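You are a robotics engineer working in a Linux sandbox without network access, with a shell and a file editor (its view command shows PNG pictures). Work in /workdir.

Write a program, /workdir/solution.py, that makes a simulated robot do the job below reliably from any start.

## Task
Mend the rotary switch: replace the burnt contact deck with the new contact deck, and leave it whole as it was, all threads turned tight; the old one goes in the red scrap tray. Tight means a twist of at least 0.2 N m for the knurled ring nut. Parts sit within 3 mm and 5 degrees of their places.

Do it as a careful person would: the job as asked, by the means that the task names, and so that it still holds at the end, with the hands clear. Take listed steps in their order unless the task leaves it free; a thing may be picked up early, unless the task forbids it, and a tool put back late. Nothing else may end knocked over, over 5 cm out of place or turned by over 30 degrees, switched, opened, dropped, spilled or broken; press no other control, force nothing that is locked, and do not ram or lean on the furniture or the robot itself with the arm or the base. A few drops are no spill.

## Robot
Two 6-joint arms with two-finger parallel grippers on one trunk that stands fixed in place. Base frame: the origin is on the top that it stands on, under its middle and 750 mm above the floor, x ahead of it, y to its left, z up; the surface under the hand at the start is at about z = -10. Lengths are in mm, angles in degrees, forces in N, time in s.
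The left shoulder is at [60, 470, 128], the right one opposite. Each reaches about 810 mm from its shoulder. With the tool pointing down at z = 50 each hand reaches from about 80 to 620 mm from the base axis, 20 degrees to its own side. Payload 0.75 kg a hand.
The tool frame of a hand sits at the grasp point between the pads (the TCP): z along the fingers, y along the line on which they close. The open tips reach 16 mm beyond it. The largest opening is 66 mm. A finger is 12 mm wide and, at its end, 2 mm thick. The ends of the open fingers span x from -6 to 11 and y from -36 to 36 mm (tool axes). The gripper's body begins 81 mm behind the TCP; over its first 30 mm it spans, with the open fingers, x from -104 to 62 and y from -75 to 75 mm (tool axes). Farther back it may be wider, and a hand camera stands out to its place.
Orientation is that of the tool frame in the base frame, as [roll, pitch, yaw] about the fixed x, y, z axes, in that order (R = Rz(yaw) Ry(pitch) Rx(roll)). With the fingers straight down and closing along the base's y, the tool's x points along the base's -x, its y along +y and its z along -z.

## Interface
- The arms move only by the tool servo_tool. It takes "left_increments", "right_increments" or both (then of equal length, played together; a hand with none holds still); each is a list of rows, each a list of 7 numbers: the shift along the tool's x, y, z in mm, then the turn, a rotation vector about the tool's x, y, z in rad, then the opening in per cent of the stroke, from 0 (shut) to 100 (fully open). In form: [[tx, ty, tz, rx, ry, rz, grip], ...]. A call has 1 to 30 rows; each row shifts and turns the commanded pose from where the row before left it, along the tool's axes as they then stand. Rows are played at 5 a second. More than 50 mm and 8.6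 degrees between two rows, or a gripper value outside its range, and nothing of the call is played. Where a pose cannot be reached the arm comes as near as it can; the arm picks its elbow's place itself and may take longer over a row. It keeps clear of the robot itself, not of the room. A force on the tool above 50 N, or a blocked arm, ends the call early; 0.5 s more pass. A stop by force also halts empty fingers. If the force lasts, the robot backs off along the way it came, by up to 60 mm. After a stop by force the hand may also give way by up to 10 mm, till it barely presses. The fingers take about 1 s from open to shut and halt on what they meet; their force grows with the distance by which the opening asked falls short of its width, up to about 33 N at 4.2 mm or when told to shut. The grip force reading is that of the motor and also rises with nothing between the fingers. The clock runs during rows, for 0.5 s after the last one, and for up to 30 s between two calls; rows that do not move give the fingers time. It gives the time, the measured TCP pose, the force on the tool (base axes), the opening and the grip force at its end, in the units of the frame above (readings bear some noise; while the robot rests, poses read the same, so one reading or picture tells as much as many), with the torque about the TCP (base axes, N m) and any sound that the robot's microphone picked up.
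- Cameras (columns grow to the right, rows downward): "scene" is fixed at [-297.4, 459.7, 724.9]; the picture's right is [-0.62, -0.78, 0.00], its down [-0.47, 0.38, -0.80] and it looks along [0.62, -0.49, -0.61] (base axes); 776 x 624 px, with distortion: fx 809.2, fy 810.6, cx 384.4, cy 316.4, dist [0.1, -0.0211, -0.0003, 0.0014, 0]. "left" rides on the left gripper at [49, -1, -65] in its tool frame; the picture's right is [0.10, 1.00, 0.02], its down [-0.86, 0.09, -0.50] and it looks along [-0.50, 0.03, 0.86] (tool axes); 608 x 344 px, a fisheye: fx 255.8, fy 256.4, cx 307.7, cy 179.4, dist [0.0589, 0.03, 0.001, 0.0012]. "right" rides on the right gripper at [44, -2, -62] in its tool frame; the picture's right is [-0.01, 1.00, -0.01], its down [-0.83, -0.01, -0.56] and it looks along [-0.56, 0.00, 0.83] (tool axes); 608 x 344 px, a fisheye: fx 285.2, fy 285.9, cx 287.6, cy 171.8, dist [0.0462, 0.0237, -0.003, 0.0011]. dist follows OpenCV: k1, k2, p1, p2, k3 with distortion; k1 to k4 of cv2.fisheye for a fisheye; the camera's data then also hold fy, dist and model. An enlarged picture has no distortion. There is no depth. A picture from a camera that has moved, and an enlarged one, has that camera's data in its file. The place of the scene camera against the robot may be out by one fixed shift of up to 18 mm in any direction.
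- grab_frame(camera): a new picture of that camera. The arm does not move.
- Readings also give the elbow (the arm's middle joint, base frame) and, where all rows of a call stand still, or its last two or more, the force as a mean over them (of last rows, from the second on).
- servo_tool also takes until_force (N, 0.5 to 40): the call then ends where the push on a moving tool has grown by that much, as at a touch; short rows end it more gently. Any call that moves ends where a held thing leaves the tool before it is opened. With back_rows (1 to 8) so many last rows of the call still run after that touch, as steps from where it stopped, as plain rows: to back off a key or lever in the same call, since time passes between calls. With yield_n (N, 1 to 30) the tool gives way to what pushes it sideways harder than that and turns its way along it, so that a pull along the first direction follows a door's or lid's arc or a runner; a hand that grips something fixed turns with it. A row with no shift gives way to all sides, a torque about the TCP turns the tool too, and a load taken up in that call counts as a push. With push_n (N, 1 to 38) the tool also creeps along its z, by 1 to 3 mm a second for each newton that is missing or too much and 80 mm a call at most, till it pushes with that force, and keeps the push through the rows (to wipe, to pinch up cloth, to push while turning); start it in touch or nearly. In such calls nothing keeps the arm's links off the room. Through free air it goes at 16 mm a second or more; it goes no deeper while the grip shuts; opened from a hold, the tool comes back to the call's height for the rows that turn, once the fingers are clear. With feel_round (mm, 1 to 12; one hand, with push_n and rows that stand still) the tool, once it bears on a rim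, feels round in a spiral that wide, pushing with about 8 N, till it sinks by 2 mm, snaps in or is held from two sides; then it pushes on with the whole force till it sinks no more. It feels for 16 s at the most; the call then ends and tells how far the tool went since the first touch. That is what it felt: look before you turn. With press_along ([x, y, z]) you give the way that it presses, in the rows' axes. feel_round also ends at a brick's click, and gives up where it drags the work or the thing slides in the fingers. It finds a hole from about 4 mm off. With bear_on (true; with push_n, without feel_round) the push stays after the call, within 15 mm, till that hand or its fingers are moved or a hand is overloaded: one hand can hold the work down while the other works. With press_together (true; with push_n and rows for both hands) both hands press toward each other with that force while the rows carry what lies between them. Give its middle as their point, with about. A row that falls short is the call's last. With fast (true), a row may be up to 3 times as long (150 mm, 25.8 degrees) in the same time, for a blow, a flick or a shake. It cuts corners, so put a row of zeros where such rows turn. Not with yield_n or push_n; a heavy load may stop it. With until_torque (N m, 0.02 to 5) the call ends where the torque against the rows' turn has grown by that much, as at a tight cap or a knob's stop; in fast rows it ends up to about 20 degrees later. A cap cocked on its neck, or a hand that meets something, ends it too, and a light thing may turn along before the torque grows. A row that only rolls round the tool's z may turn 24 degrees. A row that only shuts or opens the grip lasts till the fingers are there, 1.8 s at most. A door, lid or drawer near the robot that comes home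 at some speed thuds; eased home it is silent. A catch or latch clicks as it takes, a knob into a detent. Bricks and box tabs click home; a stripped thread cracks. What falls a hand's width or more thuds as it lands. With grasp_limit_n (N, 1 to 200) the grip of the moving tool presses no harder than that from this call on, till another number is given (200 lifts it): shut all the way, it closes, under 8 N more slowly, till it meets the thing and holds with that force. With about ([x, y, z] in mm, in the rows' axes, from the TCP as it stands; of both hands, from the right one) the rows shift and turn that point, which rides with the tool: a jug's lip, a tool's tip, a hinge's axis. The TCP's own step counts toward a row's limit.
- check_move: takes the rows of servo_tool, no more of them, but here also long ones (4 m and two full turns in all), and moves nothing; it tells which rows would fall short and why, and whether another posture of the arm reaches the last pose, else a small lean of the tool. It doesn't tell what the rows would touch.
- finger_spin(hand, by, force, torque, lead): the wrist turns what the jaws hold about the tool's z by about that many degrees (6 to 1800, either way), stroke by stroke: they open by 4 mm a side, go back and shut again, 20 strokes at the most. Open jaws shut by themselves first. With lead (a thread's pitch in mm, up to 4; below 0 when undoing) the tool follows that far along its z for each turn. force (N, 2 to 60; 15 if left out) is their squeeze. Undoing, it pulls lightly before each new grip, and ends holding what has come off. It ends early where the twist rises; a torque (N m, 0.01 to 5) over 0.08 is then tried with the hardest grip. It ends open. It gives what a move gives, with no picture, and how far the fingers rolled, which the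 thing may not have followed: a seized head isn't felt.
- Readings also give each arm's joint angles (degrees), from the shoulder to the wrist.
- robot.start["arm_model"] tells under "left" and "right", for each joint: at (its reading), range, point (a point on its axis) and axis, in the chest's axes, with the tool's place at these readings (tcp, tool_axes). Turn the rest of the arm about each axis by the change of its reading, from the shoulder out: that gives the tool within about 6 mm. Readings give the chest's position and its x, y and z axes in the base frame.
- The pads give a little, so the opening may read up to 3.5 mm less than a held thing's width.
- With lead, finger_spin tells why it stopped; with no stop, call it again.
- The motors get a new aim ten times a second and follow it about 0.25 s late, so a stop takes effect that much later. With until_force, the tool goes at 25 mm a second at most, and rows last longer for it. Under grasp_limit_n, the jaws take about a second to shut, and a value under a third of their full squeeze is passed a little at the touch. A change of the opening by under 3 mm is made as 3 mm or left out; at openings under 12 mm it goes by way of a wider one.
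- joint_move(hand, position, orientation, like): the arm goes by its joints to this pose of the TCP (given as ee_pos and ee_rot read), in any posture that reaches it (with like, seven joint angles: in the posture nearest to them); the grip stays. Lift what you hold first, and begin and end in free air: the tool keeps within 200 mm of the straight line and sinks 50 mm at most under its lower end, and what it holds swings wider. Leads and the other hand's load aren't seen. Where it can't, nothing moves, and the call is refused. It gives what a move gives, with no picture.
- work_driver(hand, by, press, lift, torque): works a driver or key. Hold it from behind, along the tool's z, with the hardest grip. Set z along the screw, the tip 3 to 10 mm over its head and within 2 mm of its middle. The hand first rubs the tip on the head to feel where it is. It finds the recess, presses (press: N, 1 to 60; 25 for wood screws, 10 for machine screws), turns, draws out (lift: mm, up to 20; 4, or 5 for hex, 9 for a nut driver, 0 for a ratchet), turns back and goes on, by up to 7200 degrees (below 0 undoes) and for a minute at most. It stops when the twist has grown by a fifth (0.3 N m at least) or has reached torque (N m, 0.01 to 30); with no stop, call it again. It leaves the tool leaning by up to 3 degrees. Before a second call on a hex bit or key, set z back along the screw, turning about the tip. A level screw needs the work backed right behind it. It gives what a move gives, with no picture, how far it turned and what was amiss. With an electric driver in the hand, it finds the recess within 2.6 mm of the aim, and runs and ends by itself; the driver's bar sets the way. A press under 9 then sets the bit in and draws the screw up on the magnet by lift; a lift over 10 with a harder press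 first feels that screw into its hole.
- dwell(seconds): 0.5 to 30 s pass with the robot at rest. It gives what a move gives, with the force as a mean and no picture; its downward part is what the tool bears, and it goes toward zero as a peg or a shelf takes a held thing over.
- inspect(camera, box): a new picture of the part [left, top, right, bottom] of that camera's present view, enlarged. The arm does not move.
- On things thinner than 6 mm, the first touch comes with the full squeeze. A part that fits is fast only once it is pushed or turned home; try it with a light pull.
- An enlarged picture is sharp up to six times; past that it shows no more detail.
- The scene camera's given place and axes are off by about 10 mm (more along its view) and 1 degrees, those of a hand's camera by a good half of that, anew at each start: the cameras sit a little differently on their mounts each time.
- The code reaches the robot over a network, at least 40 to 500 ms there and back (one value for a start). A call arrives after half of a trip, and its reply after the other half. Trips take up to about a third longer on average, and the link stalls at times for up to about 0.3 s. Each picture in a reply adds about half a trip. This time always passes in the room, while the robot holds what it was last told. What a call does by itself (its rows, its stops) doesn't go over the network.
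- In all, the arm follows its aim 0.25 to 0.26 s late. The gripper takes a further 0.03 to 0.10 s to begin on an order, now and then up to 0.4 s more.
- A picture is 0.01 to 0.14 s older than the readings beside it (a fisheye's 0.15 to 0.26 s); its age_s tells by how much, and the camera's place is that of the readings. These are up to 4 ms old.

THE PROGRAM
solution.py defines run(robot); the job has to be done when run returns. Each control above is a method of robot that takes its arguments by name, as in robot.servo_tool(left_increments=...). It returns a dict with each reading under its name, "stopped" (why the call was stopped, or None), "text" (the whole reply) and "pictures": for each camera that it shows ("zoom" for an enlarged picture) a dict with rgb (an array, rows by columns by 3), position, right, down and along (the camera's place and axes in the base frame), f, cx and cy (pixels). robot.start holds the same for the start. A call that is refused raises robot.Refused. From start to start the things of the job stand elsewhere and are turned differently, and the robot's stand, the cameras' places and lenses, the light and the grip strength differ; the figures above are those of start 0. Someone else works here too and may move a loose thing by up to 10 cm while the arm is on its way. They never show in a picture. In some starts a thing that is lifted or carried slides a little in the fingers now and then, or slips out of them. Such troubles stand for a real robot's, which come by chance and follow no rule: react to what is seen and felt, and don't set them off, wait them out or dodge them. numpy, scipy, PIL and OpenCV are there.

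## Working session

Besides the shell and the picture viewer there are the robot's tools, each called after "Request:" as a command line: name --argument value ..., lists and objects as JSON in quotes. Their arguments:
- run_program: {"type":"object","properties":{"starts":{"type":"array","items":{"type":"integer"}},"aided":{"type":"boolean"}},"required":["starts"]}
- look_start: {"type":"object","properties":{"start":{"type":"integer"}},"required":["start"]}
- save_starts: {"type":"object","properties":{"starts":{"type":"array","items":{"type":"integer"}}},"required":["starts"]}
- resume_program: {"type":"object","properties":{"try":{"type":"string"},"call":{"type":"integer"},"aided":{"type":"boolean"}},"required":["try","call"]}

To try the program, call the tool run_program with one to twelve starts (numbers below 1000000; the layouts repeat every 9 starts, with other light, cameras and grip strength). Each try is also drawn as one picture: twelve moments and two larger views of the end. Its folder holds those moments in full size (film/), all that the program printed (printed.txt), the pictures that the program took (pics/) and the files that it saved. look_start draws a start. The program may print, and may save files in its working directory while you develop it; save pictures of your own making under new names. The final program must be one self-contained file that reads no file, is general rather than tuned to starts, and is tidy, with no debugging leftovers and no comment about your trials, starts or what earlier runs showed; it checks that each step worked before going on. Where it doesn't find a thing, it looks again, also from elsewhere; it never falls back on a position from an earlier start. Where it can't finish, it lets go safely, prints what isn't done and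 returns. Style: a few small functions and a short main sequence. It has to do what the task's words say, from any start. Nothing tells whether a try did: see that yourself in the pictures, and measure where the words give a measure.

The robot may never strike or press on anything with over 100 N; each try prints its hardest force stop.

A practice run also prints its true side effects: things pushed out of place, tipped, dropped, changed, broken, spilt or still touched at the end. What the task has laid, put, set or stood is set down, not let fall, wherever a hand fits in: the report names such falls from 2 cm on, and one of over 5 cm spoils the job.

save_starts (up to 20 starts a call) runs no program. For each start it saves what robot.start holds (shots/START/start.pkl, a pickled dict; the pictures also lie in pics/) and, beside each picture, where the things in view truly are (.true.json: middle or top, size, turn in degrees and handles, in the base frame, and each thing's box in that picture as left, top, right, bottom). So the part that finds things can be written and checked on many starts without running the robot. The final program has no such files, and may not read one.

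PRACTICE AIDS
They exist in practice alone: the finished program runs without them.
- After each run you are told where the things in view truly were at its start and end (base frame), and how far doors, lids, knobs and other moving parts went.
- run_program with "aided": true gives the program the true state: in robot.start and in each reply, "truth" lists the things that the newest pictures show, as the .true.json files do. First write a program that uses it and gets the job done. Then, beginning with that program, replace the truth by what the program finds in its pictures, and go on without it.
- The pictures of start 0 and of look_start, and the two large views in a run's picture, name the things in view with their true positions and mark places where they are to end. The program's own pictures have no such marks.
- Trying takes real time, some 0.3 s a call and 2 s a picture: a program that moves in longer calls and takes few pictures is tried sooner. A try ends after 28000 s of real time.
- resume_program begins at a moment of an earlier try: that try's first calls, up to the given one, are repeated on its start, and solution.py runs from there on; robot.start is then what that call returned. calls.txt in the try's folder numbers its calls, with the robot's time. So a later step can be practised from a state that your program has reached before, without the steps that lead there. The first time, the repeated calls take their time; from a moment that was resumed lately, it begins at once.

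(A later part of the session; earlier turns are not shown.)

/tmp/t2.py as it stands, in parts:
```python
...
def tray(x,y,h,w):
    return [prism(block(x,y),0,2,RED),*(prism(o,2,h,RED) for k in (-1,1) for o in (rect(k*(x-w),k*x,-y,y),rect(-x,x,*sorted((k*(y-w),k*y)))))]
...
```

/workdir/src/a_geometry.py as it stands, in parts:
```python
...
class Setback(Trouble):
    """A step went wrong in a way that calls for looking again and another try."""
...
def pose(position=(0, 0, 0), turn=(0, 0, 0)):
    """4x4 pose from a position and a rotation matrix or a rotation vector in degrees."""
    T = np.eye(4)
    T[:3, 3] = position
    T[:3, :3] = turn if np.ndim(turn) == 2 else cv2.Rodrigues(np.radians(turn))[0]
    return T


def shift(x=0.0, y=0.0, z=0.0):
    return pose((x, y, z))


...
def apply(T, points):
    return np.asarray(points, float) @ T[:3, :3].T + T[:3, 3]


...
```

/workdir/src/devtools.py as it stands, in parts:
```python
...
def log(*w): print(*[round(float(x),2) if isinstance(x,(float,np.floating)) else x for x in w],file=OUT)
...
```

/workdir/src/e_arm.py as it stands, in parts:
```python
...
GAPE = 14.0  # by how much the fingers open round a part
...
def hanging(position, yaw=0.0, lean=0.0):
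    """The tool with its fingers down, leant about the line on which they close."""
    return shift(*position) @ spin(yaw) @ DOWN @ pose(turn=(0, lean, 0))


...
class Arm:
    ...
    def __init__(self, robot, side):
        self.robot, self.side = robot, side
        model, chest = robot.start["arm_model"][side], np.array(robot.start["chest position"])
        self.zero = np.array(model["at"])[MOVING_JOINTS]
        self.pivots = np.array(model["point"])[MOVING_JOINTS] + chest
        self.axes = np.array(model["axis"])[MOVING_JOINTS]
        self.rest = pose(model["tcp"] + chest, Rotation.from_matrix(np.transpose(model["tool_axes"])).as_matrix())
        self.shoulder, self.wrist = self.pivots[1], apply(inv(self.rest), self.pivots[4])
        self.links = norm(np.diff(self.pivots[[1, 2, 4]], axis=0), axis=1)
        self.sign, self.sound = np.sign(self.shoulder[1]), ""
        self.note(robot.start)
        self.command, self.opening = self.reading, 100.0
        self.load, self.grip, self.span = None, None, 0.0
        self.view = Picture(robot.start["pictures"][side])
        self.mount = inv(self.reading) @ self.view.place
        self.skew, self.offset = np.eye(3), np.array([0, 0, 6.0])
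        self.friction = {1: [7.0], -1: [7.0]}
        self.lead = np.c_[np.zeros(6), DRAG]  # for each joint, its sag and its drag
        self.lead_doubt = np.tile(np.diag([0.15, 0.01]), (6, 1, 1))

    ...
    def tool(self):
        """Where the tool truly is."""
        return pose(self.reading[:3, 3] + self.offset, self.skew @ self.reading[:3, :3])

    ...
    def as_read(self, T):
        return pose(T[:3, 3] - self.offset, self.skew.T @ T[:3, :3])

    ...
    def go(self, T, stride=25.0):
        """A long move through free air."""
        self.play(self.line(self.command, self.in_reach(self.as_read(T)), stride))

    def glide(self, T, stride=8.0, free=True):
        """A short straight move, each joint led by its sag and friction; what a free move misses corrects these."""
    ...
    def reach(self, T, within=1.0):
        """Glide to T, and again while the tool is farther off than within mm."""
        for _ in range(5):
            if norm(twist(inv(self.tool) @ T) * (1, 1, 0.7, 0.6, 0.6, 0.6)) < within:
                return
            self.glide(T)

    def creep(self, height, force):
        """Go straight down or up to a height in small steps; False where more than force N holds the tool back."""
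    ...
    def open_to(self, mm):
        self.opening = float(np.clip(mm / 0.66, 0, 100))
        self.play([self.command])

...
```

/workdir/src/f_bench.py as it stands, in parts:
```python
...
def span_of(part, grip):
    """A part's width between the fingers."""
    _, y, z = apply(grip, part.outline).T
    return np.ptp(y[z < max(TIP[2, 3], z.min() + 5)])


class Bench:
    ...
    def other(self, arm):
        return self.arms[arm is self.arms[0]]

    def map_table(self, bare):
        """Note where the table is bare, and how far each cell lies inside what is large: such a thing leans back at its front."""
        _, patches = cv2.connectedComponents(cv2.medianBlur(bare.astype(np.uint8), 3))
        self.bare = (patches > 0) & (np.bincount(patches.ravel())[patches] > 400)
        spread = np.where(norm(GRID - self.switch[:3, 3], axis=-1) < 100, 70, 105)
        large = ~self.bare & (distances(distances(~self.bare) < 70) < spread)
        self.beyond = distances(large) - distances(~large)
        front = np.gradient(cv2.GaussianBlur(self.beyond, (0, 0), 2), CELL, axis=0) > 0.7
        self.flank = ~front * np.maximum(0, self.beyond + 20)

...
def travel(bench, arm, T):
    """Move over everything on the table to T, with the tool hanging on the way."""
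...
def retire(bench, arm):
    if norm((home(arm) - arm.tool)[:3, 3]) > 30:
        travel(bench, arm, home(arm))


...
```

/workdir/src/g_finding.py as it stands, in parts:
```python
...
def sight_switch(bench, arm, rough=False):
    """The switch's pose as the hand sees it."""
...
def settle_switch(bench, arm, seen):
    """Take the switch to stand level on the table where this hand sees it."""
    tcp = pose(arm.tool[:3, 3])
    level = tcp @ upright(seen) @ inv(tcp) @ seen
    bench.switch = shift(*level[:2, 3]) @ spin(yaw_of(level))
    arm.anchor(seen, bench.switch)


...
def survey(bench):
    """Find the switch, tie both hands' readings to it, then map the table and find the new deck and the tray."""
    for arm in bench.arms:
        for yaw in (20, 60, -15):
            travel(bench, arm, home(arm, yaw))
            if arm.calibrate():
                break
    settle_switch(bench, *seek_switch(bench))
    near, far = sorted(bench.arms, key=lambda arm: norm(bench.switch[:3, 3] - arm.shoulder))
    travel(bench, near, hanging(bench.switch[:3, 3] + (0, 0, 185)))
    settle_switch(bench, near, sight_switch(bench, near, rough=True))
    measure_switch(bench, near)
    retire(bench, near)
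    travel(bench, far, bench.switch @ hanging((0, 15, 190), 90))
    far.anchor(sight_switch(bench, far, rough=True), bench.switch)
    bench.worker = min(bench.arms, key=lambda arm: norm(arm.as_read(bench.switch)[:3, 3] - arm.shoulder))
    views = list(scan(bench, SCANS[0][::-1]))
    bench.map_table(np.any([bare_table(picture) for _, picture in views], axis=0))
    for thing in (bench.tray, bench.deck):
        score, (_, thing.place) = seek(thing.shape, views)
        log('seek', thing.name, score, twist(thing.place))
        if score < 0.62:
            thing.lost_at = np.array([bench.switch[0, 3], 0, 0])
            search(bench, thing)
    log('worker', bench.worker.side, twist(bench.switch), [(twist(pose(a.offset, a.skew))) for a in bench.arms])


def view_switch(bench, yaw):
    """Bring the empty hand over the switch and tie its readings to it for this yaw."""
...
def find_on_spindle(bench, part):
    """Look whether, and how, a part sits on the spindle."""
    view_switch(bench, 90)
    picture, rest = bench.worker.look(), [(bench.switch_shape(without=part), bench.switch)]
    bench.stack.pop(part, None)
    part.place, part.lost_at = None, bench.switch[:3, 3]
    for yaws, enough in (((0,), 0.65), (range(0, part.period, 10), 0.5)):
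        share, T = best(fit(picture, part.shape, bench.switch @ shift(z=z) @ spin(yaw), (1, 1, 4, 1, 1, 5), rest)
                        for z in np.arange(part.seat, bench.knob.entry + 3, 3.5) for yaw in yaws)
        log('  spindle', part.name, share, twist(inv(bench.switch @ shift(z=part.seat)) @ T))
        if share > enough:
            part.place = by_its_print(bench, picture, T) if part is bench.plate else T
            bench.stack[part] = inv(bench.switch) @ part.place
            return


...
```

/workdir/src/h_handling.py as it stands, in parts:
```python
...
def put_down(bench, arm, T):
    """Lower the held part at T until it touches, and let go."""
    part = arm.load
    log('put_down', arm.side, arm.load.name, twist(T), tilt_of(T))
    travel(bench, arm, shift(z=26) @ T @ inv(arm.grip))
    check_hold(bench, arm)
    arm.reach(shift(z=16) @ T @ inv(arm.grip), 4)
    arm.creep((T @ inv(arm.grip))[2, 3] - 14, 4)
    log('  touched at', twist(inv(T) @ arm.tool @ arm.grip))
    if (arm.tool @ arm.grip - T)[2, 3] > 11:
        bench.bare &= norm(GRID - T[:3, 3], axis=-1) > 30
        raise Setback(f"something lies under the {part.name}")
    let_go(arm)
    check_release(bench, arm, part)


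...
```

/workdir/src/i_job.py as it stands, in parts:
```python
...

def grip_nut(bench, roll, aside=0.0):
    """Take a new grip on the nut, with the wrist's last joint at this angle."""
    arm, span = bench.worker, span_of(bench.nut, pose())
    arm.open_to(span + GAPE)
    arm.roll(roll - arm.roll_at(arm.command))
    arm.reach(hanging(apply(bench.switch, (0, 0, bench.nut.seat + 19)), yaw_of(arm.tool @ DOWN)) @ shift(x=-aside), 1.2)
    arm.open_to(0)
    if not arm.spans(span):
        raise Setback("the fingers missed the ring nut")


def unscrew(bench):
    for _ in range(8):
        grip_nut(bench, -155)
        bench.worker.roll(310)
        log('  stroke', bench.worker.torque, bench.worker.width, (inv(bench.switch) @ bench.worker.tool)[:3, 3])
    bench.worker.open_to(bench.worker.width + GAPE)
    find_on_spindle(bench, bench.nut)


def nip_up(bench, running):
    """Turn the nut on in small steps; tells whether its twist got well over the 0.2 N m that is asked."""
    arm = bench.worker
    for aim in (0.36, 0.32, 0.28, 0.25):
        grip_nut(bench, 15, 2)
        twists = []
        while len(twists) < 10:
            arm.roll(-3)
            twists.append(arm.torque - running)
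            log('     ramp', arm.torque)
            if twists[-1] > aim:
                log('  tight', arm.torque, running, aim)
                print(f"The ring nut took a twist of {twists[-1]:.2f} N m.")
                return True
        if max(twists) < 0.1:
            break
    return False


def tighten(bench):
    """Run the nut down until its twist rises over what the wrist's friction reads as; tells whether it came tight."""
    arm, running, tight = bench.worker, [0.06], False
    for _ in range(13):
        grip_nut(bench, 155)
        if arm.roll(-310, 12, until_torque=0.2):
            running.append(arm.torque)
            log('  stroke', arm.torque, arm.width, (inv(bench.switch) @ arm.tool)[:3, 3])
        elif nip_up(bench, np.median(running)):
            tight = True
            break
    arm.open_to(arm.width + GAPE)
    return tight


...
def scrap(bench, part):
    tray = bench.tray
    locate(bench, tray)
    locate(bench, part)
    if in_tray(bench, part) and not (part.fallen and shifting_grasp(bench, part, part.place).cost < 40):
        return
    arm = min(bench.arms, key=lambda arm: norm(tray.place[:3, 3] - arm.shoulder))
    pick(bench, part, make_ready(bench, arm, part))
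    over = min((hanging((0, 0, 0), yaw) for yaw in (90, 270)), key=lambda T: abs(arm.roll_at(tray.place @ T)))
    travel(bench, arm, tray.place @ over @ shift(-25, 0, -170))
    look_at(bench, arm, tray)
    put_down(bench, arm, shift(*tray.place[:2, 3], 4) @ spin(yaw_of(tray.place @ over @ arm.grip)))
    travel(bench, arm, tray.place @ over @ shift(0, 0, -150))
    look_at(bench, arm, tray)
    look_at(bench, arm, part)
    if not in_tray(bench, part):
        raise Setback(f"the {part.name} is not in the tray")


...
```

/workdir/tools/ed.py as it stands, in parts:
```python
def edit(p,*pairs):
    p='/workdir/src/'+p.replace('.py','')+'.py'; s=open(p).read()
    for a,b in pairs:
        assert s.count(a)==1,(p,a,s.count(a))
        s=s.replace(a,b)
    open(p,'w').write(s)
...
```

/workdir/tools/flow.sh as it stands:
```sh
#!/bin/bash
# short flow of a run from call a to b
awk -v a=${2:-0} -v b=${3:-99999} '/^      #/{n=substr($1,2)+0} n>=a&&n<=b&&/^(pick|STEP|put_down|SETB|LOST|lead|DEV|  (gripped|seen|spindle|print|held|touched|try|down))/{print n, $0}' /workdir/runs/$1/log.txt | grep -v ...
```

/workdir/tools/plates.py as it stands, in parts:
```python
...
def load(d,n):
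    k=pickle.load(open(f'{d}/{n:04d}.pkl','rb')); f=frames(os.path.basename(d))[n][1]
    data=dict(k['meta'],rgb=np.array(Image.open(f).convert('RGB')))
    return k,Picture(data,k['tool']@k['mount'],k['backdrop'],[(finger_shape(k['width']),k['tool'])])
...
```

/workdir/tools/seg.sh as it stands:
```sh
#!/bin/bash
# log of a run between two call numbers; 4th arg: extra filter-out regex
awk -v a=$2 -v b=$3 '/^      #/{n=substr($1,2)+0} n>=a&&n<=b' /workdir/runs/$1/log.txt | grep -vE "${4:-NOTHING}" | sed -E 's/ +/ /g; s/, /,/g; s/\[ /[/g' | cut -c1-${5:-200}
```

```bash
cd /workdir && for r in 057_start147 056_start138 057_start150 057_start151; do echo $r; awk '/^measure/{print; getline; c=1} /^worker/{print; exit} /^  switch/{print}' runs/$r/log.txt | sed -E 's/ +/ /g' | cut -c1-170; done; grep -ah "^measure" runs/04[4-9]*/log.txt runs/05*/log.txt | tr -d '[]' | awk '{m=0; for(i=4;i<=NF;i++) if($i>m) m=$i; printf "%s ", m}' | tr ' ' '\n' | sort -n | tail -25 | tr '\n' ' '
```

```text
057_start147
 switch 0.82 [-46.91 -8.42 -1.93 1.55 2.86 0.77]
 switch 0.92 [-0.48 0.88 1.79 0.04 0.39 0.12]
 switch 0.74 [0.31 0.54 1.9 0.34 0.16 0.34]
 switch 0.82 [-1.77 0.43 2.33 0.07 0.34 0.37]
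 switch 0.83 [-1.26 0.81 1.43 -0.07 0.54 0.01]
 switch 0.9 [0.12 1.15 1.88 0.09 0.33 0.11]
measure 1.02 -1.39 [0.2 0.4 0.68 0.46 0.51]
 switch 0.89 [-0.02 -0.25 1.06 -0. 0. 0. ]
 switch 0.92 [28.86 1.8 -2.04 -0.09 -2.56 -0.08]
worker left [ 300.58 35.83 0. -0. -0. -101.64] [array([ 2.05, 20.51, 7.73, 4.23, -0.65, 0.09]), array([-0.7 , 1.21, 6.71, -2.82, 2.23, -1.5 ])]
056_start138
 switch 0.86 [46.89 -5.43 0.28 0.17 -5.05 -1.74]
 switch 0.78 [0.86 1.07 2.74 0.12 0.23 0.52]
 switch 0.8 [-1.01 -1.11 3.13 -0.39 -0.09 -0.01]
 switch 0.8 [-0.56 -1.76 3.17 -0.68 -0.06 0.26]
 switch 0.77 [ 0.86 1.1 2.86 -0.2 0.1 0.52]
 switch 0.88 [ 0.05 -0.44 2.59 -0.3 -0. 0.28]
measure 1.01 -1.22 [0.46 0.82 0.92 0.57 0.19]
 switch 0.88 [-0.05 -1.12 4.53 -0. 0. 0.01]
 switch 0.9 [-27.61 4.07 2.37 1.82 2.62 2.44]
worker left [ 297.58 16.23 0. -0. -0. -103.17] [array([-0.36, 0.12, 1.93, 4.9 , -1.16, -1.48]), array([ -3.97, -19.3 , 4.63, -2.29, 2.42, -2.44])]
057_start150
 switch 0.96 [ 29.39 -26.63 -5.67 -1.99 -2.55 7.78]
 switch 0.86 [ 1.82 0.96 1.94 -0.28 0.01 0.72]
 switch 0.83 [-3.07 -0.7 1.57 -0.43 0.18 -0.12]
 switch 0.81 [-3.71 -1.26 1.94 -0.62 0.3 0.47]
 switch 0.81 [-0.14 1.78 1.6 -0.29 0.15 0.77]
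 switch 0.93 [-0.9 -0.28 1.39 -0.39 0.1 0.53]
measure 0.98 -1.68 [0.79 1.19 0.89 0.42 0.19]
 switch 0.93 [ 0.21 -2.8 10.43 -0.01 0.01 0. ]
 switch 0.92 [-5.77 1.47 8.36 0.19 1.39 -5. ]
worker left [ 309.01 11.85 0. -0. -0. -100.92] [array([-0.9 , -0.44, 1.72, 1.81, -2.94, -2.2 ]), array([-0.07, -0.38, -0.44, -1.61, 0.1 , 5. ])]
057_start151
 switch 0.62 [ -6.52 -11.96 -1.13 -0.76 0.97 3.84]
 switch 0.62 [ 1.04 1.41 -0.26 -0.39 -0.01 -0.13]
 switch 0.63 [-0.2 -0.52 -0.14 -0.35 -0.06 -0.06]
 switch 0.62 [-1.93 -0.04 0.05 -0.09 0.09 -0.06]
 switch 0.68 [-0.1 2.14 0.56 -0.11 -0.19 -0.19]
 switch 0.64 [ 0.01 0.67 -0.32 -0.34 0.02 -0.03]
measure 1.01 -1.93 [0.14 0.16 0.24 0.26 0.18]
 switch 0.64 [ 0.1 -1.12 4.46 0.01 -0.02 -0.02]
 switch 0.86 [ 4.47 1.78 4.53 0.19 0.11 -2.24]
worker left [327.79 22.33 0. -0. -0. -99.44] [array([-1.56, 0.28, 3.23, -1.14, -0.9 , -1.9 ]), array([0.47, 5.01, 5.6 , 1.27, 0.93, 2.23])]
0.64 0.64 0.65 0.66 0.68 0.68 0.69 0.7 0.77 0.77 0.79 0.8 0.81 0.82 0.82 0.83 0.83 0.85 0.92 0.92 0.93 0.93 1. 1.07 1.19 
```

```bash
cd /workdir && python - <<'E'
import glob,re,os,pickle,sys,numpy as np
sys.path.insert(0,'src')
R={}
for d in sorted(glob.glob('runs/0[3-9]*_start*')):
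    b=os.path.basename(d)
    if int(b[:3])<35 or not os.path.exists(d+'/log.txt'): continue
    for l in open(d+'/log.txt',errors='ignore'):
        m=re.match(r'      #(\d+) ([lr]) t\S+ n\d+ (\[[^]]*\])',l)
        if m: n,side,p=int(m[1]),m[2],eval(m[3])
        if l.startswith('measure'):
            ks=[f for f in sorted(glob.glob(d+'/0*.pkl')) if int(f[-8:-4])>n+3]
            s=pickle.load(open(ks[0],'rb'))['s']
            R.setdefault((int(b[9:])%9,side),[]).append((round(s,3),int(np.hypot(p[0]-60,p[1]-(470 if side=='l' else -470))))); break
for k in sorted(R): v=np.array(R[k]); print(k,len(v),v[:,0].min(),np.median(v[:,0]),v[:,0].max(),'stretch',v[:,1].min(),v[:,1].max())
E
python - <<'E'
import json,glob
for i in range(9):
    f=sorted(glob.glob(f'/workdir/shots/{i}/pics/*scene*.true.json'))
    if not f: continue
    t=json.load(open(f[0])); t=t if isinstance(t,list) else t.get('things',t)
    print(i,[(x['name'][:6],x.get('size')) for x in t if 'plate' in x['name'] or 'knob' in x['name']])
E
```

```text
(0, 'l') 10 1.024 1.027 1.031 stretch 434.0 435.0
(1, 'l') 9 0.988 0.989 0.993 stretch 445.0 448.0
(2, 'r') 10 1.007 1.0105 1.014 stretch 512.0 516.0
(3, 'l') 9 1.005 1.007 1.009 stretch 510.0 512.0
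(3, 'r') 2 1.021 1.023 1.025 stretch 559.0 561.0
(4, 'l') 10 1.055 1.058 1.061 stretch 413.0 416.0
(5, 'l') 9 1.031 1.032 1.037 stretch 461.0 463.0
(6, 'l') 11 0.979 0.983 0.989 stretch 519.0 522.0
(7, 'l') 10 1.001 1.004 1.01 stretch 519.0 522.0
(8, 'l') 10 0.99 0.9935 0.999 stretch 448.0 451.0
0 [('scale ', [56.0, 56.0, 9.0]), ('pointe', [21.0, 46.0, 26.0])]
1 [('scale ', [54.0, 54.0, 8.0]), ('pointe', [20.0, 44.0, 25.0])]
2 [('scale ', [55.0, 55.0, 9.0]), ('pointe', [21.0, 45.0, 26.0])]
3 [('scale ', [54.0, 54.0, 8.0]), ('pointe', [20.0, 45.0, 25.0])]
4 [('scale ', [58.0, 58.0, 9.0]), ('pointe', [22.0, 48.0, 27.0])]
5 [('scale ', [56.0, 56.0, 9.0]), ('pointe', [21.0, 46.0, 26.0])]
6 [('scale ', [54.0, 54.0, 8.0]), ('pointe', [20.0, 44.0, 25.0])]
7 [('scale ', [55.0, 55.0, 8.0]), ('pointe', [21.0, 45.0, 26.0])]
8 [('scale ', [54.0, 54.0, 8.0]), ('pointe', [20.0, 45.0, 25.0])]
```

```bash
cd /workdir && tools/seg.sh 057_start147 1012 1037 "glide|creep|switch" 135 | sed -E 's/picture.*(nut[^ ]*).*/pic \1/'; tools/flow.sh 057_start147 1118 2001 "print|seen|held|try" | cut -c1-110 | head -90
```

```text
 #1012 l t1358.8 n3 [288.8,11.2,88.5] [175.8,-1.6,-36.0] F [-6.9,10.1,9.3] M [0.17,-0.28,0.11] w 41.8
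 #1013 l t1360.1 n3 [289.0,11.4,88.6] [175.7,-1.9,-35.8] F [-5.5,2.3,11.6] M [0.18,-0.09,0.11] w 41.4
 #1014 l t1361.5 n3 [289.1,11.4,88.2] [175.9,-1.5,-35.5] F [-15.6,19.4,12.5] M [0.23,-0.31,0.15] w 41.5
 #1015 l t1362.8 n3 [289.3,11.5,88.3] [175.9,-1.5,-35.4] F [-5.6,-7.1,19.5] M [0.79,0.09,0.16] w 41.2
 #1016 l t1364.2 n3 [289.5,11.9,88.3] [175.8,-1.6,-35.4] F [-6.3,-7.2,21.5] M [0.89,0.25,0.22] w 41.1
 #1017 l t1365.5 n1 [297.9,14.5,88.2] [176.1,-2.4,-35.6] F [-1.5,-6.0,18.9] M [0.4,0.34,-0.03] w 24.9
 #1018 l t1369.1 n14 [296.7,14.1,88.5] [179.1,-4.8,-86.1] F [-5.9,-1.9,12.0] M [0.3,0.22,-0.05] w 24.9
 stroke -0.03 24.9 [1.61 -0.79 94.33]
 #1019 l t1370.2 n1 [299.4,14.0,88.5] [179.4,-5.1,-85.5] F [-1.4,-6.4,15.0] M [0.29,0.58,-0.06] w 41.4
 #1020 l t1373.7 n14 [294.1,15.2,88.4] [175.9,-1.6,-34.2] F [-7.9,-0.5,16.0] M [0.63,0.04,0.17] w 40.6
 #1021 l t1375.1 n2 [295.6,14.7,88.3] [175.9,-1.6,-34.2] F [-16.8,12.9,18.6] M [0.86,0.29,0.26] w 40.7
 #1022 l t1376.2 n2 [297.7,14.4,88.2] [176.0,-2.1,-33.8] F [-6.6,-5.9,19.1] M [0.67,0.15,0.21] w 40.6
 #1023 l t1377.3 n2 [298.2,14.4,88.2] [176.2,-2.4,-35.0] F [-1.7,-9.2,16.8] M [0.09,0.55,-0.06] w 41.2
 #1024 l t1378.5 n2 [300.1,15.3,88.1] [176.1,-2.4,-34.7] F [-6.3,-1.8,10.8] M [0.07,0.12,-0.23] w 41.5
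 #1025 l t1379.6 n2 [300.0,15.3,88.2] [176.2,-2.4,-34.6] F [-7.2,7.1,6.9] M [-0.49,0.17,-0.1] w 41.4
 #1026 l t1380.7 n1 [299.5,14.0,88.5] [176.3,-2.6,-34.2] F [-7.6,5.8,5.9] M [-0.27,0.13,0.0] w 24.9
 #1027 l t1384.2 n14 [296.4,13.2,88.4] [179.5,-4.2,-85.2] F [-6.7,1.3,7.9] M [0.21,0.19,-0.03] w 24.9
 stroke -0.02 24.9 [2.55 -0.9 94.23]
 #1028 l t1385.3 n1 [302.4,15.8,88.5] [179.8,-4.1,-84.0] F [-5.8,5.8,5.7] M [0.05,0.39,0.05] w 39.0
 #1029 l t1387.3 n6 [313.3,23.8,134.4] [179.2,-2.3,-83.0] F [-3.1,3.3,-7.7] M [-0.19,-0.2,0.03] w 38.9
 #1030 l t1391.0 n15 [298.4,14.1,138.5] [-176.7,-0.6,169.6] F [7.8,-14.6,0.2] M [0.08,-0.05,0.01] w 38.9
 #1031 l t1392.2 n2 [299.6,15.0,127.8] [-177.0,-0.1,169.0] F [9.9,-17.4,4.1] M [0.23,0.2,0.02] w 38.9
 #1032 l t1393.5 n1 [299.6,15.9,126.1] [-177.2,0.0,168.6] F [1.0,-1.8,-2.6] M [-0.25,-0.23,0.0] w 65.9
 #1034 pic nut[392.0,24.0,3.0]-10.0/180
 #1036 pic nut[392.0,24.0,3.0]-10.0/180
 spindle ring nut 0.24 [0.28 -0.07 24.65 0.1 0.06 0.2 ]
 spindle ring nut 0.24 [0.28 -0.07 24.65 0.1 0.06 0.2 ]
 #1037 l t1397.8 n2 [301.2,19.0,131.8] [-175.7,0.0,169.0] F [11.5,-19.7,3.7] M [0.23,0.03,-0.02] w 65.9
1118 pick right ring nut 90.0 135.0 9.27 [189.9 -31.2 12.5 173.2 46.3 -0.8]
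1136 gripped 24.9 27.39 [4.0 -0.3 5.1 -0.1 0.3 0.0]
1139 put_down right ring nut [188.16 -24.1 13.8 84.9 35.1 35.1] 90.0
1158 touched at [-0.62 -6.1 1.9 -0.8 -0.0 -0.2]
1163 pick right ring nut 90.0 62.0 3.32 [189.1 -25.9 7.6 84.0 35. 35.0]
1188 gripped 24.8 27.39 [-0.4 -1.1 -0.2 0.3 -0.3 0.2]
1191 put_down right ring nut [190.86 -26.8 2.6 16.3 6.8 44.6] 17.24
1207 touched at [-3.16 -1.8 -0.3 -0.3 0.5 0.2]
1212 pick right ring nut -0.0 0.0 1.22 [189.8 -30.2 1.7 15.7 7.1 45.0]
1237 gripped 25.1 27.13 [-0.4 -0.5 1.4 0.1 0.1 -0.1]
1240 put_down right ring nut [179.99 44.0 0.0 0.2 0.0 45. ] 0.21
1254 touched at [-0.37 -0.7 3.3 -0.3 0.5 -0.3]
1259 SETBACK the ring nut doesn't come to lie right
1259 STEP screw_on ring nut
1273 pick left ring nut -120.0 0.0 0.13 [180.2 43.2 3.4 -0.3 0.4 44.6]
1296 gripped 26.2 27.6 [0.53 3.9 3.8 -0.2 0.3 -0.4]
1323 down [0.8 1.43 80.0 0.2 -0.5 -0. ] 80.0 [1.8 -5. 12.4]
1334 spindle ring nut 0.7 [0.51 -0.4 7.3 0.1 0.0 -0.0]
1403 spindle ring nut 0.69 [-0.2 -0.3 6.8 0.0 0.0 0.1]
1473 spindle ring nut 0.69 [0.4 -0.6 7.3 0.0 0.0 -0.0]
1473 pick left ring nut 30.0 0.0 0.18 [299.9 35.5 81.3 0.1 -0.0 -101.6]
1490 gripped 26.4 27.6 [0.11 -0.4 2.3 -0.0 0.1 0.3]
1498 put_down left ring nut [191.99 140. 0.0 -0.0 0.0 -105. ] 0.07
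1513 touched at [-1.15 -3.3 -1.2 0. 0.0 0.3]
1518 SETBACK the ring nut doesn't come tight on its seat
1518 STEP screw_on ring nut
1529 pick left ring nut 30.0 0.0 0.15 [189.0 141.9 -1.2 -0.0 0.0 -104.6]
1551 gripped 26.2 27.6 [0.64 -4.0 3.7 0.4 0.6 -0.0]
1578 down [1.24 -0.5 79.5 -0. -0.5 0.0] 80.0 [3.2 -8.5 12.8]
1589 spindle ring nut 0.72 [0.6 -0.6 6.8 0.2 0.1 0.1]
1618 SETBACK stopped in row 8 (left hand): the force on the tool passed its limit at 50 N (the readings are fr
1618 STEP screw_on ring nut
1632 spindle ring nut 0.74 [-0.2 -0.2 6.2 -0.0 -0.0 0.0]
1683 spindle ring nut 0.74 [0.1 -0.6 7. 0.0 0.0 -0.0]
1714 SETBACK stopped in row 1 (left hand): the force on the tool passed its limit at 58 N (the readings are fr
1714 STEP screw_on ring nut
1728 spindle ring nut 0.67 [-0.0 -0.8 7.4 0.1 0.0 -0.1]
1762 spindle ring nut 0.66 [0.3 -0.8 7.4 0.1 0.0 -0.4 ]
1839 spindle ring nut 0.35 [0.3 0.1 12.4 0.0 0.0 0.0]
1839 spindle ring nut 0.35 [0.3 0.1 12.4 0.0 0.0 0.0]
1845 spindle ring nut 0.34 [0.1 0.0 20.8 -0.0 0.0 -0.0]
1845 spindle ring nut 0.34 [0.1 0.0 20.8 -0.0 0.0 -0.0]
1845 lead ring nut [300.58 35.8 0. ] left 0.33
1851 lead ring nut [256.5 44.91 6. ] left 0.29
1856 lead ring nut [344.65 26.7 6. ] right 1.1
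1864 lead ring nut [290.89 -11.1 6. ] right 0.08
1869 lead ring nut [310.26 82.8 6. ] left 0.24
1877 lead ring nut [300.58 35.8 74. ] left 0.33
1882 pick left ring nut 60.0 118.0 8.0 [308.72 40.7 100.3 34.4 -121.8 -24.3]
1887 SETBACK the ring nut calls for another grasp
1887 STEP screw_on ring nut
1893 pick left ring nut 120.0 118.0 8.45 [304.2 36.8 97.0 -3.7 124.2 37.7]
1898 SETBACK the ring nut calls for another grasp
1898 STEP screw_on ring nut
1904 pick left ring nut -60.0 20.0 1.86 [300.1 32.8 92.6 12.1 52.4 35.6]
1926 gripped 26.6 27.6 [-1.55 -0.2 -3.5 0.3 -0.5 -0. ]
1929 put_down left ring nut [191.97 139.9 0.0 -0.2 0.3 -0. ] 0.42
1941 touched at [4.65 -1.7 12. -0.3 -0.6 0.2]
1941 SETBACK something lies under the ring nut
1941 STEP screw_on ring nut
1946 put_down left ring nut [359.94 235.9 0.1 -0.5 0.7 15.0] 0.95
1957 touched at [1.36 -1.2 11.4 -0.1 -0.1 -0.2]
1957 SETBACK something lies under the ring nut
1957 STEP screw_on ring nut
1962 put_down left ring nut [419.91 151.9 0.2 -0.8 1.1 15.0] 1.4
1975 touched at [0.25 -0.1 11.2 -0.1 0.0 -0.5]
1975 SETBACK something lies under the ring nut
1975 STEP stand_down
1980 put_down left ring nut [455.9 259.9 0.24 -0.9 1.2 15.0] 1.55
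1993 touched at [0.51 -3.6 10.7 -0.1 0.1 0.2]
```

```bash
cd /workdir/tools && python - <<'E'
from ed import *
edit('i_job.py',
 ('''def grip_nut(bench, roll, aside=0.0):
    """Take a new grip on the nut, with the wrist's last joint at this angle."""
''','''def feel_plate(bench):
    """The tool's height at which its fingertips, open round the nut, touch the scale plate."""
    arm, nut = bench.worker, bench.nut
    arm.open_to(span_of(nut, pose()) + GAPE)
    for height, within in ((50, 3), (27, 1.5)):
        arm.reach(bench.switch @ hanging((0, 0, nut.seat + height), 90), within)
    if arm.creep(nut.seat + 8, 4):
        raise Setback("the fingers feel no scale plate under the ring nut")
    floor = arm.tool[2, 3]
    log('  floor', floor - nut.seat - 15.3, arm.force)
    arm.glide(shift(z=6) @ arm.tool, free=False)
    return floor


def grip_nut(bench, floor, roll, aside=0.0):
    """Take a new grip on the nut, clear of this floor, with the wrist's last joint at this angle."""
'''),
 ("arm.reach(hanging(apply(bench.switch, (0, 0, bench.nut.seat + 19)), yaw_of", "arm.reach(hanging(apply(bench.switch, (0, 0, floor + 4)), yaw_of"),
 ('''def unscrew(bench):
    for _ in range(8):
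        grip_nut(bench, -155)''','''def unscrew(bench):
    view_switch(bench, 90)
    floor = feel_plate(bench)
    for _ in range(8):
        grip_nut(bench, floor, -155)'''),
 ("        view_switch(bench, 90)\n        unscrew(bench)\n","        unscrew(bench)\n"),
 ("def nip_up(bench, running):","def nip_up(bench, floor, running):"),
 ("grip_nut(bench, 15, 2)","grip_nut(bench, floor, 15, 2)"),
 ("    arm, running, tight = bench.worker, [0.06], False\n","    arm, floor, running, tight = bench.worker, feel_plate(bench), [0.06], False\n"),
 ("grip_nut(bench, 155)","grip_nut(bench, floor, 155)"),
 ("nip_up(bench, np.median(running))","nip_up(bench, floor, np.median(running))"),
 ("    arm = min(bench.arms, key=lambda arm: norm(tray.place[:3, 3] - arm.shoulder))\n","    arm = bench.nearer(tray.place)\n"))
edit('f_bench.py',
 ("    def map_table(self, bare):",'''    def nearer(self, T):
        return min(self.arms, key=lambda arm: norm(arm.as_read(T)[:3, 3] - arm.shoulder))

    def map_table(self, bare):'''))
edit('g_finding.py',
 ('''    near, far = sorted(bench.arms, key=lambda arm: norm(bench.switch[:3, 3] - arm.shoulder))
    travel(bench, near, hanging(bench.switch[:3, 3] + (0, 0, 185)))
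    settle_switch(bench, near, sight_switch(bench, near, rough=True))
''','''    for _ in range(2):
        near = bench.nearer(bench.switch)
        far = bench.other(near)
        retire(bench, far)
        travel(bench, near, hanging(bench.switch[:3, 3] + (0, 0, 185)))
        settle_switch(bench, near, sight_switch(bench, near, rough=True))
'''),
 ("min(bench.arms, key=lambda arm: norm(arm.as_read(bench.switch)[:3, 3] - arm.shoulder))","bench.nearer(bench.switch)"))
edit('h_handling.py',
 ('''    """Lower the held part at T until it touches, and let go."""''','''    """Lower the held part at T until it touches, and let go. A touch that comes too high counts only if it did so elsewhere, too."""'''),
 ('''    if (arm.tool @ arm.grip - T)[2, 3] > 11:
''','''    before, arm.touch = arm.touch, (arm.tool @ arm.grip - T)[2, 3]
    if arm.touch > 11 and abs(arm.touch - before) > 3:
'''))
edit('e_arm.py',("        self.load, self.grip, self.span = None, None, 0.0\n","        self.load, self.grip, self.span, self.touch = None, None, 0.0, 0.0\n"))
E
cd .. && cp tools/dev_solution.py solution.py
```

```text
(no output)
```

Request:
run_program --starts '[147,154,155,156,157,158,159,160,161,162]' --aided true

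```text
start 147: the program ran to its end; ended at 1058 s after 764 calls; force stops 0; side effects: none; picture: runs/059_start147/film.png
truly, at the start (base frame, mm): new contact deck middle [114.0, -14.0, 5.0], turned -70.0 degrees; scale plate middle [305.0, 25.0, 65.0], turned -102.0 degrees; knurled ring nut middle [305.0, 25.0, 75.0], turned 155.0 degrees; pointer knob middle [306.0, 25.0, 94.0], turned -102.0 degrees; burnt contact deck middle [305.0, 25.0, 54.0], turned -102.0 degrees; red scrap tray top [335.0, -136.0, 2.0], turned -99.0 degrees; red scrap tray middle [335.0, -136.0, 10.0], turned -99.0 degrees; switch leaflet middle [592.0, 64.0, 121.0], turned -100.0 degrees
truly, at the end (base frame, mm): new contact deck middle [305.0, 25.0, 54.0], turned -102.0 degrees; scale plate middle [305.0, 25.0, 65.0], turned -103.0 degrees; knurled ring nut middle [305.0, 25.0, 75.0], turned 139.0 degrees; pointer knob middle [306.0, 25.0, 94.0], turned -102.0 degrees; burnt contact deck middle [337.0, -136.0, 9.0], turned 171.0 degrees; red scrap tray top [335.0, -136.0, 2.0], turned -99.0 degrees; red scrap tray middle [335.0, -136.0, 10.0], turned -99.0 degrees; switch leaflet middle [592.0, 64.0, 121.0], turned -100.0 degrees
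The ring nut took a twist of 0.45 N m.
The switch is mended.

start 154: the program ran to its end; ended at 907 s after 720 calls; force stops 0; side effects: none; picture: runs/059_start154/film.png
truly, at the start (base frame, mm): new contact deck middle [185.0, -53.0, 2.0], turned -48.0 degrees; scale plate middle [296.0, 90.0, 61.0], turned -84.0 degrees; knurled ring nut middle [296.0, 90.0, 72.0], turned -5.0 degrees; pointer knob middle [297.0, 90.0, 90.0], turned -84.0 degrees; burnt contact deck middle [296.0, 90.0, 50.0], turned -84.0 degrees; red scrap tray top [277.0, -198.0, -2.0], turned -100.0 degrees; red scrap tray middle [277.0, -198.0, 6.0], turned -100.0 degrees; switch leaflet middle [552.0, 61.0, 122.0], turned -89.0 degrees
truly, at the end (base frame, mm): new contact deck middle [296.0, 90.0, 50.0], turned -84.0 degrees; scale plate middle [296.0, 90.0, 61.0], turned -84.0 degrees; knurled ring nut middle [296.0, 90.0, 71.0], turned -36.0 degrees; pointer knob middle [297.0, 90.0, 90.0], turned -84.0 degrees; burnt contact deck middle [275.0, -198.0, 5.0], turned 170.0 degrees; red scrap tray top [277.0, -198.0, -2.0], turned -100.0 degrees; red scrap tray middle [277.0, -198.0, 6.0], turned -100.0 degrees; switch leaflet middle [552.0, 61.0, 122.0], turned -89.0 degrees
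The ring nut took a twist of 0.49 N m.
The switch is mended.

start 155: the program ran to its end; ended at 961 s after 722 calls; force stops 0; side effects: none; picture: runs/059_start155/film.png
truly, at the start (base frame, mm): new contact deck middle [242.0, -172.0, -1.0], turned -74.0 degrees; scale plate middle [307.0, -19.0, 60.0], turned -104.0 degrees; knurled ring nut middle [307.0, -19.0, 70.0], turned -162.0 degrees; pointer knob middle [308.0, -19.0, 89.0], turned -104.0 degrees; burnt contact deck middle [307.0, -19.0, 48.0], turned -104.0 degrees; red scrap tray top [246.0, -361.0, -5.0], turned -79.0 degrees; red scrap tray middle [246.0, -361.0, 2.0], turned -79.0 degrees
truly, at the end (base frame, mm): new contact deck middle [307.0, -19.0, 48.0], turned -103.0 degrees; scale plate middle [308.0, -19.0, 60.0], turned -103.0 degrees; knurled ring nut middle [307.0, -19.0, 69.0], turned 43.0 degrees; pointer knob middle [308.0, -19.0, 89.0], turned -104.0 degrees; burnt contact deck middle [239.0, -360.0, 3.0], turned -169.0 degrees; red scrap tray top [246.0, -361.0, -5.0], turned -79.0 degrees; red scrap tray middle [246.0, -361.0, 2.0], turned -79.0 degrees; switch leaflet middle [533.0, 47.0, 132.0], turned -95.0 degrees
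The ring nut took a twist of 0.41 N m.
The switch is mended.

start 156: the program ran to its end; ended at 1030 s after 777 calls; force stops 0; side effects: none; picture: runs/059_start156/film.png
truly, at the start (base frame, mm): new contact deck middle [114.0, -14.0, 5.0], turned -70.0 degrees; scale plate middle [305.0, 25.0, 65.0], turned -102.0 degrees; knurled ring nut middle [305.0, 25.0, 75.0], turned 155.0 degrees; pointer knob middle [306.0, 25.0, 94.0], turned -102.0 degrees; burnt contact deck middle [305.0, 25.0, 54.0], turned -102.0 degrees; red scrap tray top [335.0, -136.0, 2.0], turned -99.0 degrees; red scrap tray middle [335.0, -136.0, 10.0], turned -99.0 degrees; switch leaflet middle [592.0, 64.0, 121.0], turned -100.0 degrees
truly, at the end (base frame, mm): new contact deck middle [305.0, 25.0, 54.0], turned -103.0 degrees; scale plate middle [304.0, 25.0, 65.0], turned -102.0 degrees; knurled ring nut middle [305.0, 25.0, 75.0], turned 172.0 degrees; pointer knob middle [306.0, 25.0, 94.0], turned -102.0 degrees; burnt contact deck middle [335.0, -141.0, 9.0], turned 170.0 degrees; red scrap tray top [335.0, -136.0, 2.0], turned -99.0 degrees; red scrap tray middle [335.0, -136.0, 10.0], turned -99.0 degrees; switch leaflet middle [592.0, 64.0, 121.0], turned -100.0 degrees
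The ring nut took a twist of 0.37 N m.
The switch is mended.

start 157: the program ran to its end; ended at 1012 s after 725 calls; force stops 0; side effects: none; picture: runs/059_start157/film.png
truly, at the start (base frame, mm): new contact deck middle [176.0, -25.0, 2.0], turned -53.0 degrees; scale plate middle [240.0, 93.0, 66.0], turned -76.0 degrees; knurled ring nut middle [240.0, 93.0, 77.0], turned 163.0 degrees; pointer knob middle [240.0, 94.0, 97.0], turned -76.0 degrees; burnt contact deck middle [240.0, 93.0, 54.0], turned -76.0 degrees; red scrap tray top [369.0, -160.0, -2.0], turned -91.0 degrees; switch leaflet middle [440.0, 226.0, 132.0], turned -71.0 degrees; red scrap tray middle [369.0, -160.0, 5.0], turned -91.0 degrees
truly, at the end (base frame, mm): new contact deck middle [240.0, 94.0, 54.0], turned -76.0 degrees; scale plate middle [240.0, 93.0, 66.0], turned -77.0 degrees; knurled ring nut middle [240.0, 93.0, 76.0], turned 144.0 degrees; pointer knob middle [240.0, 94.0, 97.0], turned -77.0 degrees; burnt contact deck middle [368.0, -169.0, 6.0], turned 177.0 degrees; red scrap tray top [369.0, -160.0, -2.0], turned -91.0 degrees; switch leaflet middle [440.0, 226.0, 132.0], turned -71.0 degrees; red scrap tray middle [369.0, -160.0, 5.0], turned -91.0 degrees
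The ring nut took a twist of 0.40 N m.
The switch is mended.

start 158: the program ran to its end; ended at 1101 s after 761 calls; force stops 0; side effects: none; picture: runs/059_start158/film.png
truly, at the start (base frame, mm): new contact deck middle [133.0, -4.0, 2.0], turned -87.0 degrees; scale plate middle [298.0, 71.0, 64.0], turned -86.0 degrees; knurled ring nut middle [298.0, 71.0, 75.0], turned -127.0 degrees; pointer knob middle [298.0, 71.0, 94.0], turned -86.0 degrees; burnt contact deck middle [298.0, 71.0, 52.0], turned -86.0 degrees; red scrap tray top [392.0, -260.0, -2.0], turned -68.0 degrees; switch leaflet middle [498.0, 184.0, 132.0], turned -69.0 degrees; red scrap tray middle [392.0, -260.0, 5.0], turned -68.0 degrees
truly, at the end (base frame, mm): new contact deck middle [298.0, 70.0, 52.0], turned -87.0 degrees; scale plate middle [297.0, 71.0, 64.0], turned -86.0 degrees; knurled ring nut middle [298.0, 71.0, 74.0], turned -41.0 degrees; pointer knob middle [298.0, 71.0, 94.0], turned -87.0 degrees; burnt contact deck middle [385.0, -261.0, 6.0], turned -159.0 degrees; red scrap tray top [392.0, -260.0, -2.0], turned -68.0 degrees; red scrap tray middle [392.0, -260.0, 5.0], turned -68.0 degrees; switch leaflet middle [498.0, 184.0, 132.0], turned -69.0 degrees
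The ring nut took a twist of 0.37 N m.
The switch is mended.

start 159: the program ran to its end; ended at 1016 s after 800 calls; force stops 0; side effects: none; picture: runs/059_start159/film.png
truly, at the start (base frame, mm): new contact deck middle [200.0, -137.0, 4.0], turned -80.0 degrees; scale plate middle [310.0, 11.0, 64.0], turned -101.0 degrees; knurled ring nut middle [310.0, 11.0, 73.0], turned 38.0 degrees; pointer knob middle [311.0, 11.0, 93.0], turned -101.0 degrees; burnt contact deck middle [310.0, 11.0, 52.0], turned -101.0 degrees; red scrap tray top [435.0, -273.0, 0.0], turned -128.0 degrees; switch leaflet middle [477.0, 76.0, 134.0], turned -100.0 degrees; red scrap tray middle [435.0, -273.0, 8.0], turned -128.0 degrees
truly, at the end (base frame, mm): new contact deck middle [311.0, 10.0, 52.0], turned -102.0 degrees; scale plate middle [311.0, 10.0, 64.0], turned -101.0 degrees; knurled ring nut middle [310.0, 11.0, 73.0], turned -163.0 degrees; pointer knob middle [311.0, 11.0, 93.0], turned -101.0 degrees; burnt contact deck middle [442.0, -277.0, 8.0], turned 143.0 degrees; red scrap tray top [435.0, -273.0, 0.0], turned -128.0 degrees; red scrap tray middle [435.0, -273.0, 8.0], turned -128.0 degrees; switch leaflet middle [477.0, 76.0, 134.0], turned -100.0 degrees
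The ring nut took a twist of 0.42 N m.
The switch is mended.

start 160: the program ran to its end; ended at 887 s after 710 calls; force stops 0; side effects: none; picture: runs/059_start160/film.png
truly, at the start (base frame, mm): new contact deck middle [119.0, -58.0, 4.0], turned -100.0 degrees; scale plate middle [326.0, 17.0, 65.0], turned -100.0 degrees; knurled ring nut middle [326.0, 17.0, 76.0], turned 168.0 degrees; pointer knob middle [327.0, 17.0, 94.0], turned -100.0 degrees; burnt contact deck middle [326.0, 17.0, 53.0], turned -100.0 degrees; red scrap tray top [364.0, -237.0, 0.0], turned -105.0 degrees; switch leaflet middle [506.0, 65.0, 134.0], turned -98.0 degrees; red scrap tray middle [364.0, -237.0, 8.0], turned -105.0 degrees
truly, at the end (base frame, mm): new contact deck middle [326.0, 17.0, 53.0], turned -100.0 degrees; scale plate middle [325.0, 17.0, 65.0], turned -100.0 degrees; knurled ring nut middle [326.0, 17.0, 74.0], turned -115.0 degrees; pointer knob middle [327.0, 17.0, 94.0], turned -100.0 degrees; burnt contact deck middle [364.0, -240.0, 8.0], turned 165.0 degrees; red scrap tray top [364.0, -237.0, 0.0], turned -105.0 degrees; red scrap tray middle [364.0, -237.0, 8.0], turned -105.0 degrees; switch leaflet middle [506.0, 65.0, 134.0], turned -98.0 degrees
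The ring nut took a twist of 0.40 N m.
The switch is mended.

start 161: the program ran to its end; ended at 1083 s after 740 calls; force stops 0; side effects: none; picture: runs/059_start161/film.png
truly, at the start (base frame, mm): new contact deck middle [248.0, -45.0, 1.0], turned -114.0 degrees; scale plate middle [292.0, 84.0, 61.0], turned -87.0 degrees; knurled ring nut middle [292.0, 84.0, 72.0], turned -58.0 degrees; pointer knob middle [293.0, 84.0, 90.0], turned -87.0 degrees; burnt contact deck middle [292.0, 84.0, 49.0], turned -87.0 degrees; red scrap tray top [411.0, -163.0, -3.0], turned -88.0 degrees; switch leaflet middle [485.0, 187.0, 122.0], turned -78.0 degrees; red scrap tray middle [411.0, -163.0, 5.0], turned -88.0 degrees
truly, at the end (base frame, mm): new contact deck middle [292.0, 83.0, 49.0], turned -87.0 degrees; scale plate middle [292.0, 83.0, 61.0], turned -87.0 degrees; knurled ring nut middle [292.0, 84.0, 70.0], turned -25.0 degrees; pointer knob middle [293.0, 84.0, 90.0], turned -87.0 degrees; burnt contact deck middle [411.0, -156.0, 5.0], turned -177.0 degrees; red scrap tray top [411.0, -163.0, -3.0], turned -88.0 degrees; switch leaflet middle [485.0, 187.0, 122.0], turned -78.0 degrees; red scrap tray middle [411.0, -163.0, 5.0], turned -88.0 degrees
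The ring nut took a twist of 0.52 N m.
The switch is mended.

start 162: the program ran to its end; ended at 973 s after 739 calls; force stops 0; side effects: none; picture: runs/059_start162/film.png
truly, at the start (base frame, mm): new contact deck middle [193.0, -26.0, -2.0], turned -24.0 degrees; scale plate middle [300.0, 106.0, 60.0], turned -82.0 degrees; knurled ring nut middle [300.0, 106.0, 71.0], turned -3.0 degrees; pointer knob middle [301.0, 106.0, 90.0], turned -82.0 degrees; burnt contact deck middle [300.0, 106.0, 48.0], turned -82.0 degrees; red scrap tray top [287.0, -186.0, -6.0], turned -86.0 degrees; switch leaflet middle [494.0, 223.0, 114.0], turned -85.0 degrees; red scrap tray middle [287.0, -186.0, 1.0], turned -86.0 degrees
truly, at the end (base frame, mm): new contact deck middle [301.0, 106.0, 48.0], turned -82.0 degrees; scale plate middle [301.0, 105.0, 60.0], turned -82.0 degrees; knurled ring nut middle [300.0, 106.0, 69.0], turned 49.0 degrees; pointer knob middle [301.0, 106.0, 90.0], turned -83.0 degrees; burnt contact deck middle [287.0, -185.0, 2.0], turned -177.0 degrees; red scrap tray top [287.0, -186.0, -6.0], turned -86.0 degrees; red scrap tray middle [287.0, -186.0, 1.0], turned -86.0 degrees; switch leaflet middle [494.0, 223.0, 114.0], turned -85.0 degrees
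The ring nut took a twist of 0.37 N m.
The switch is mended.
```

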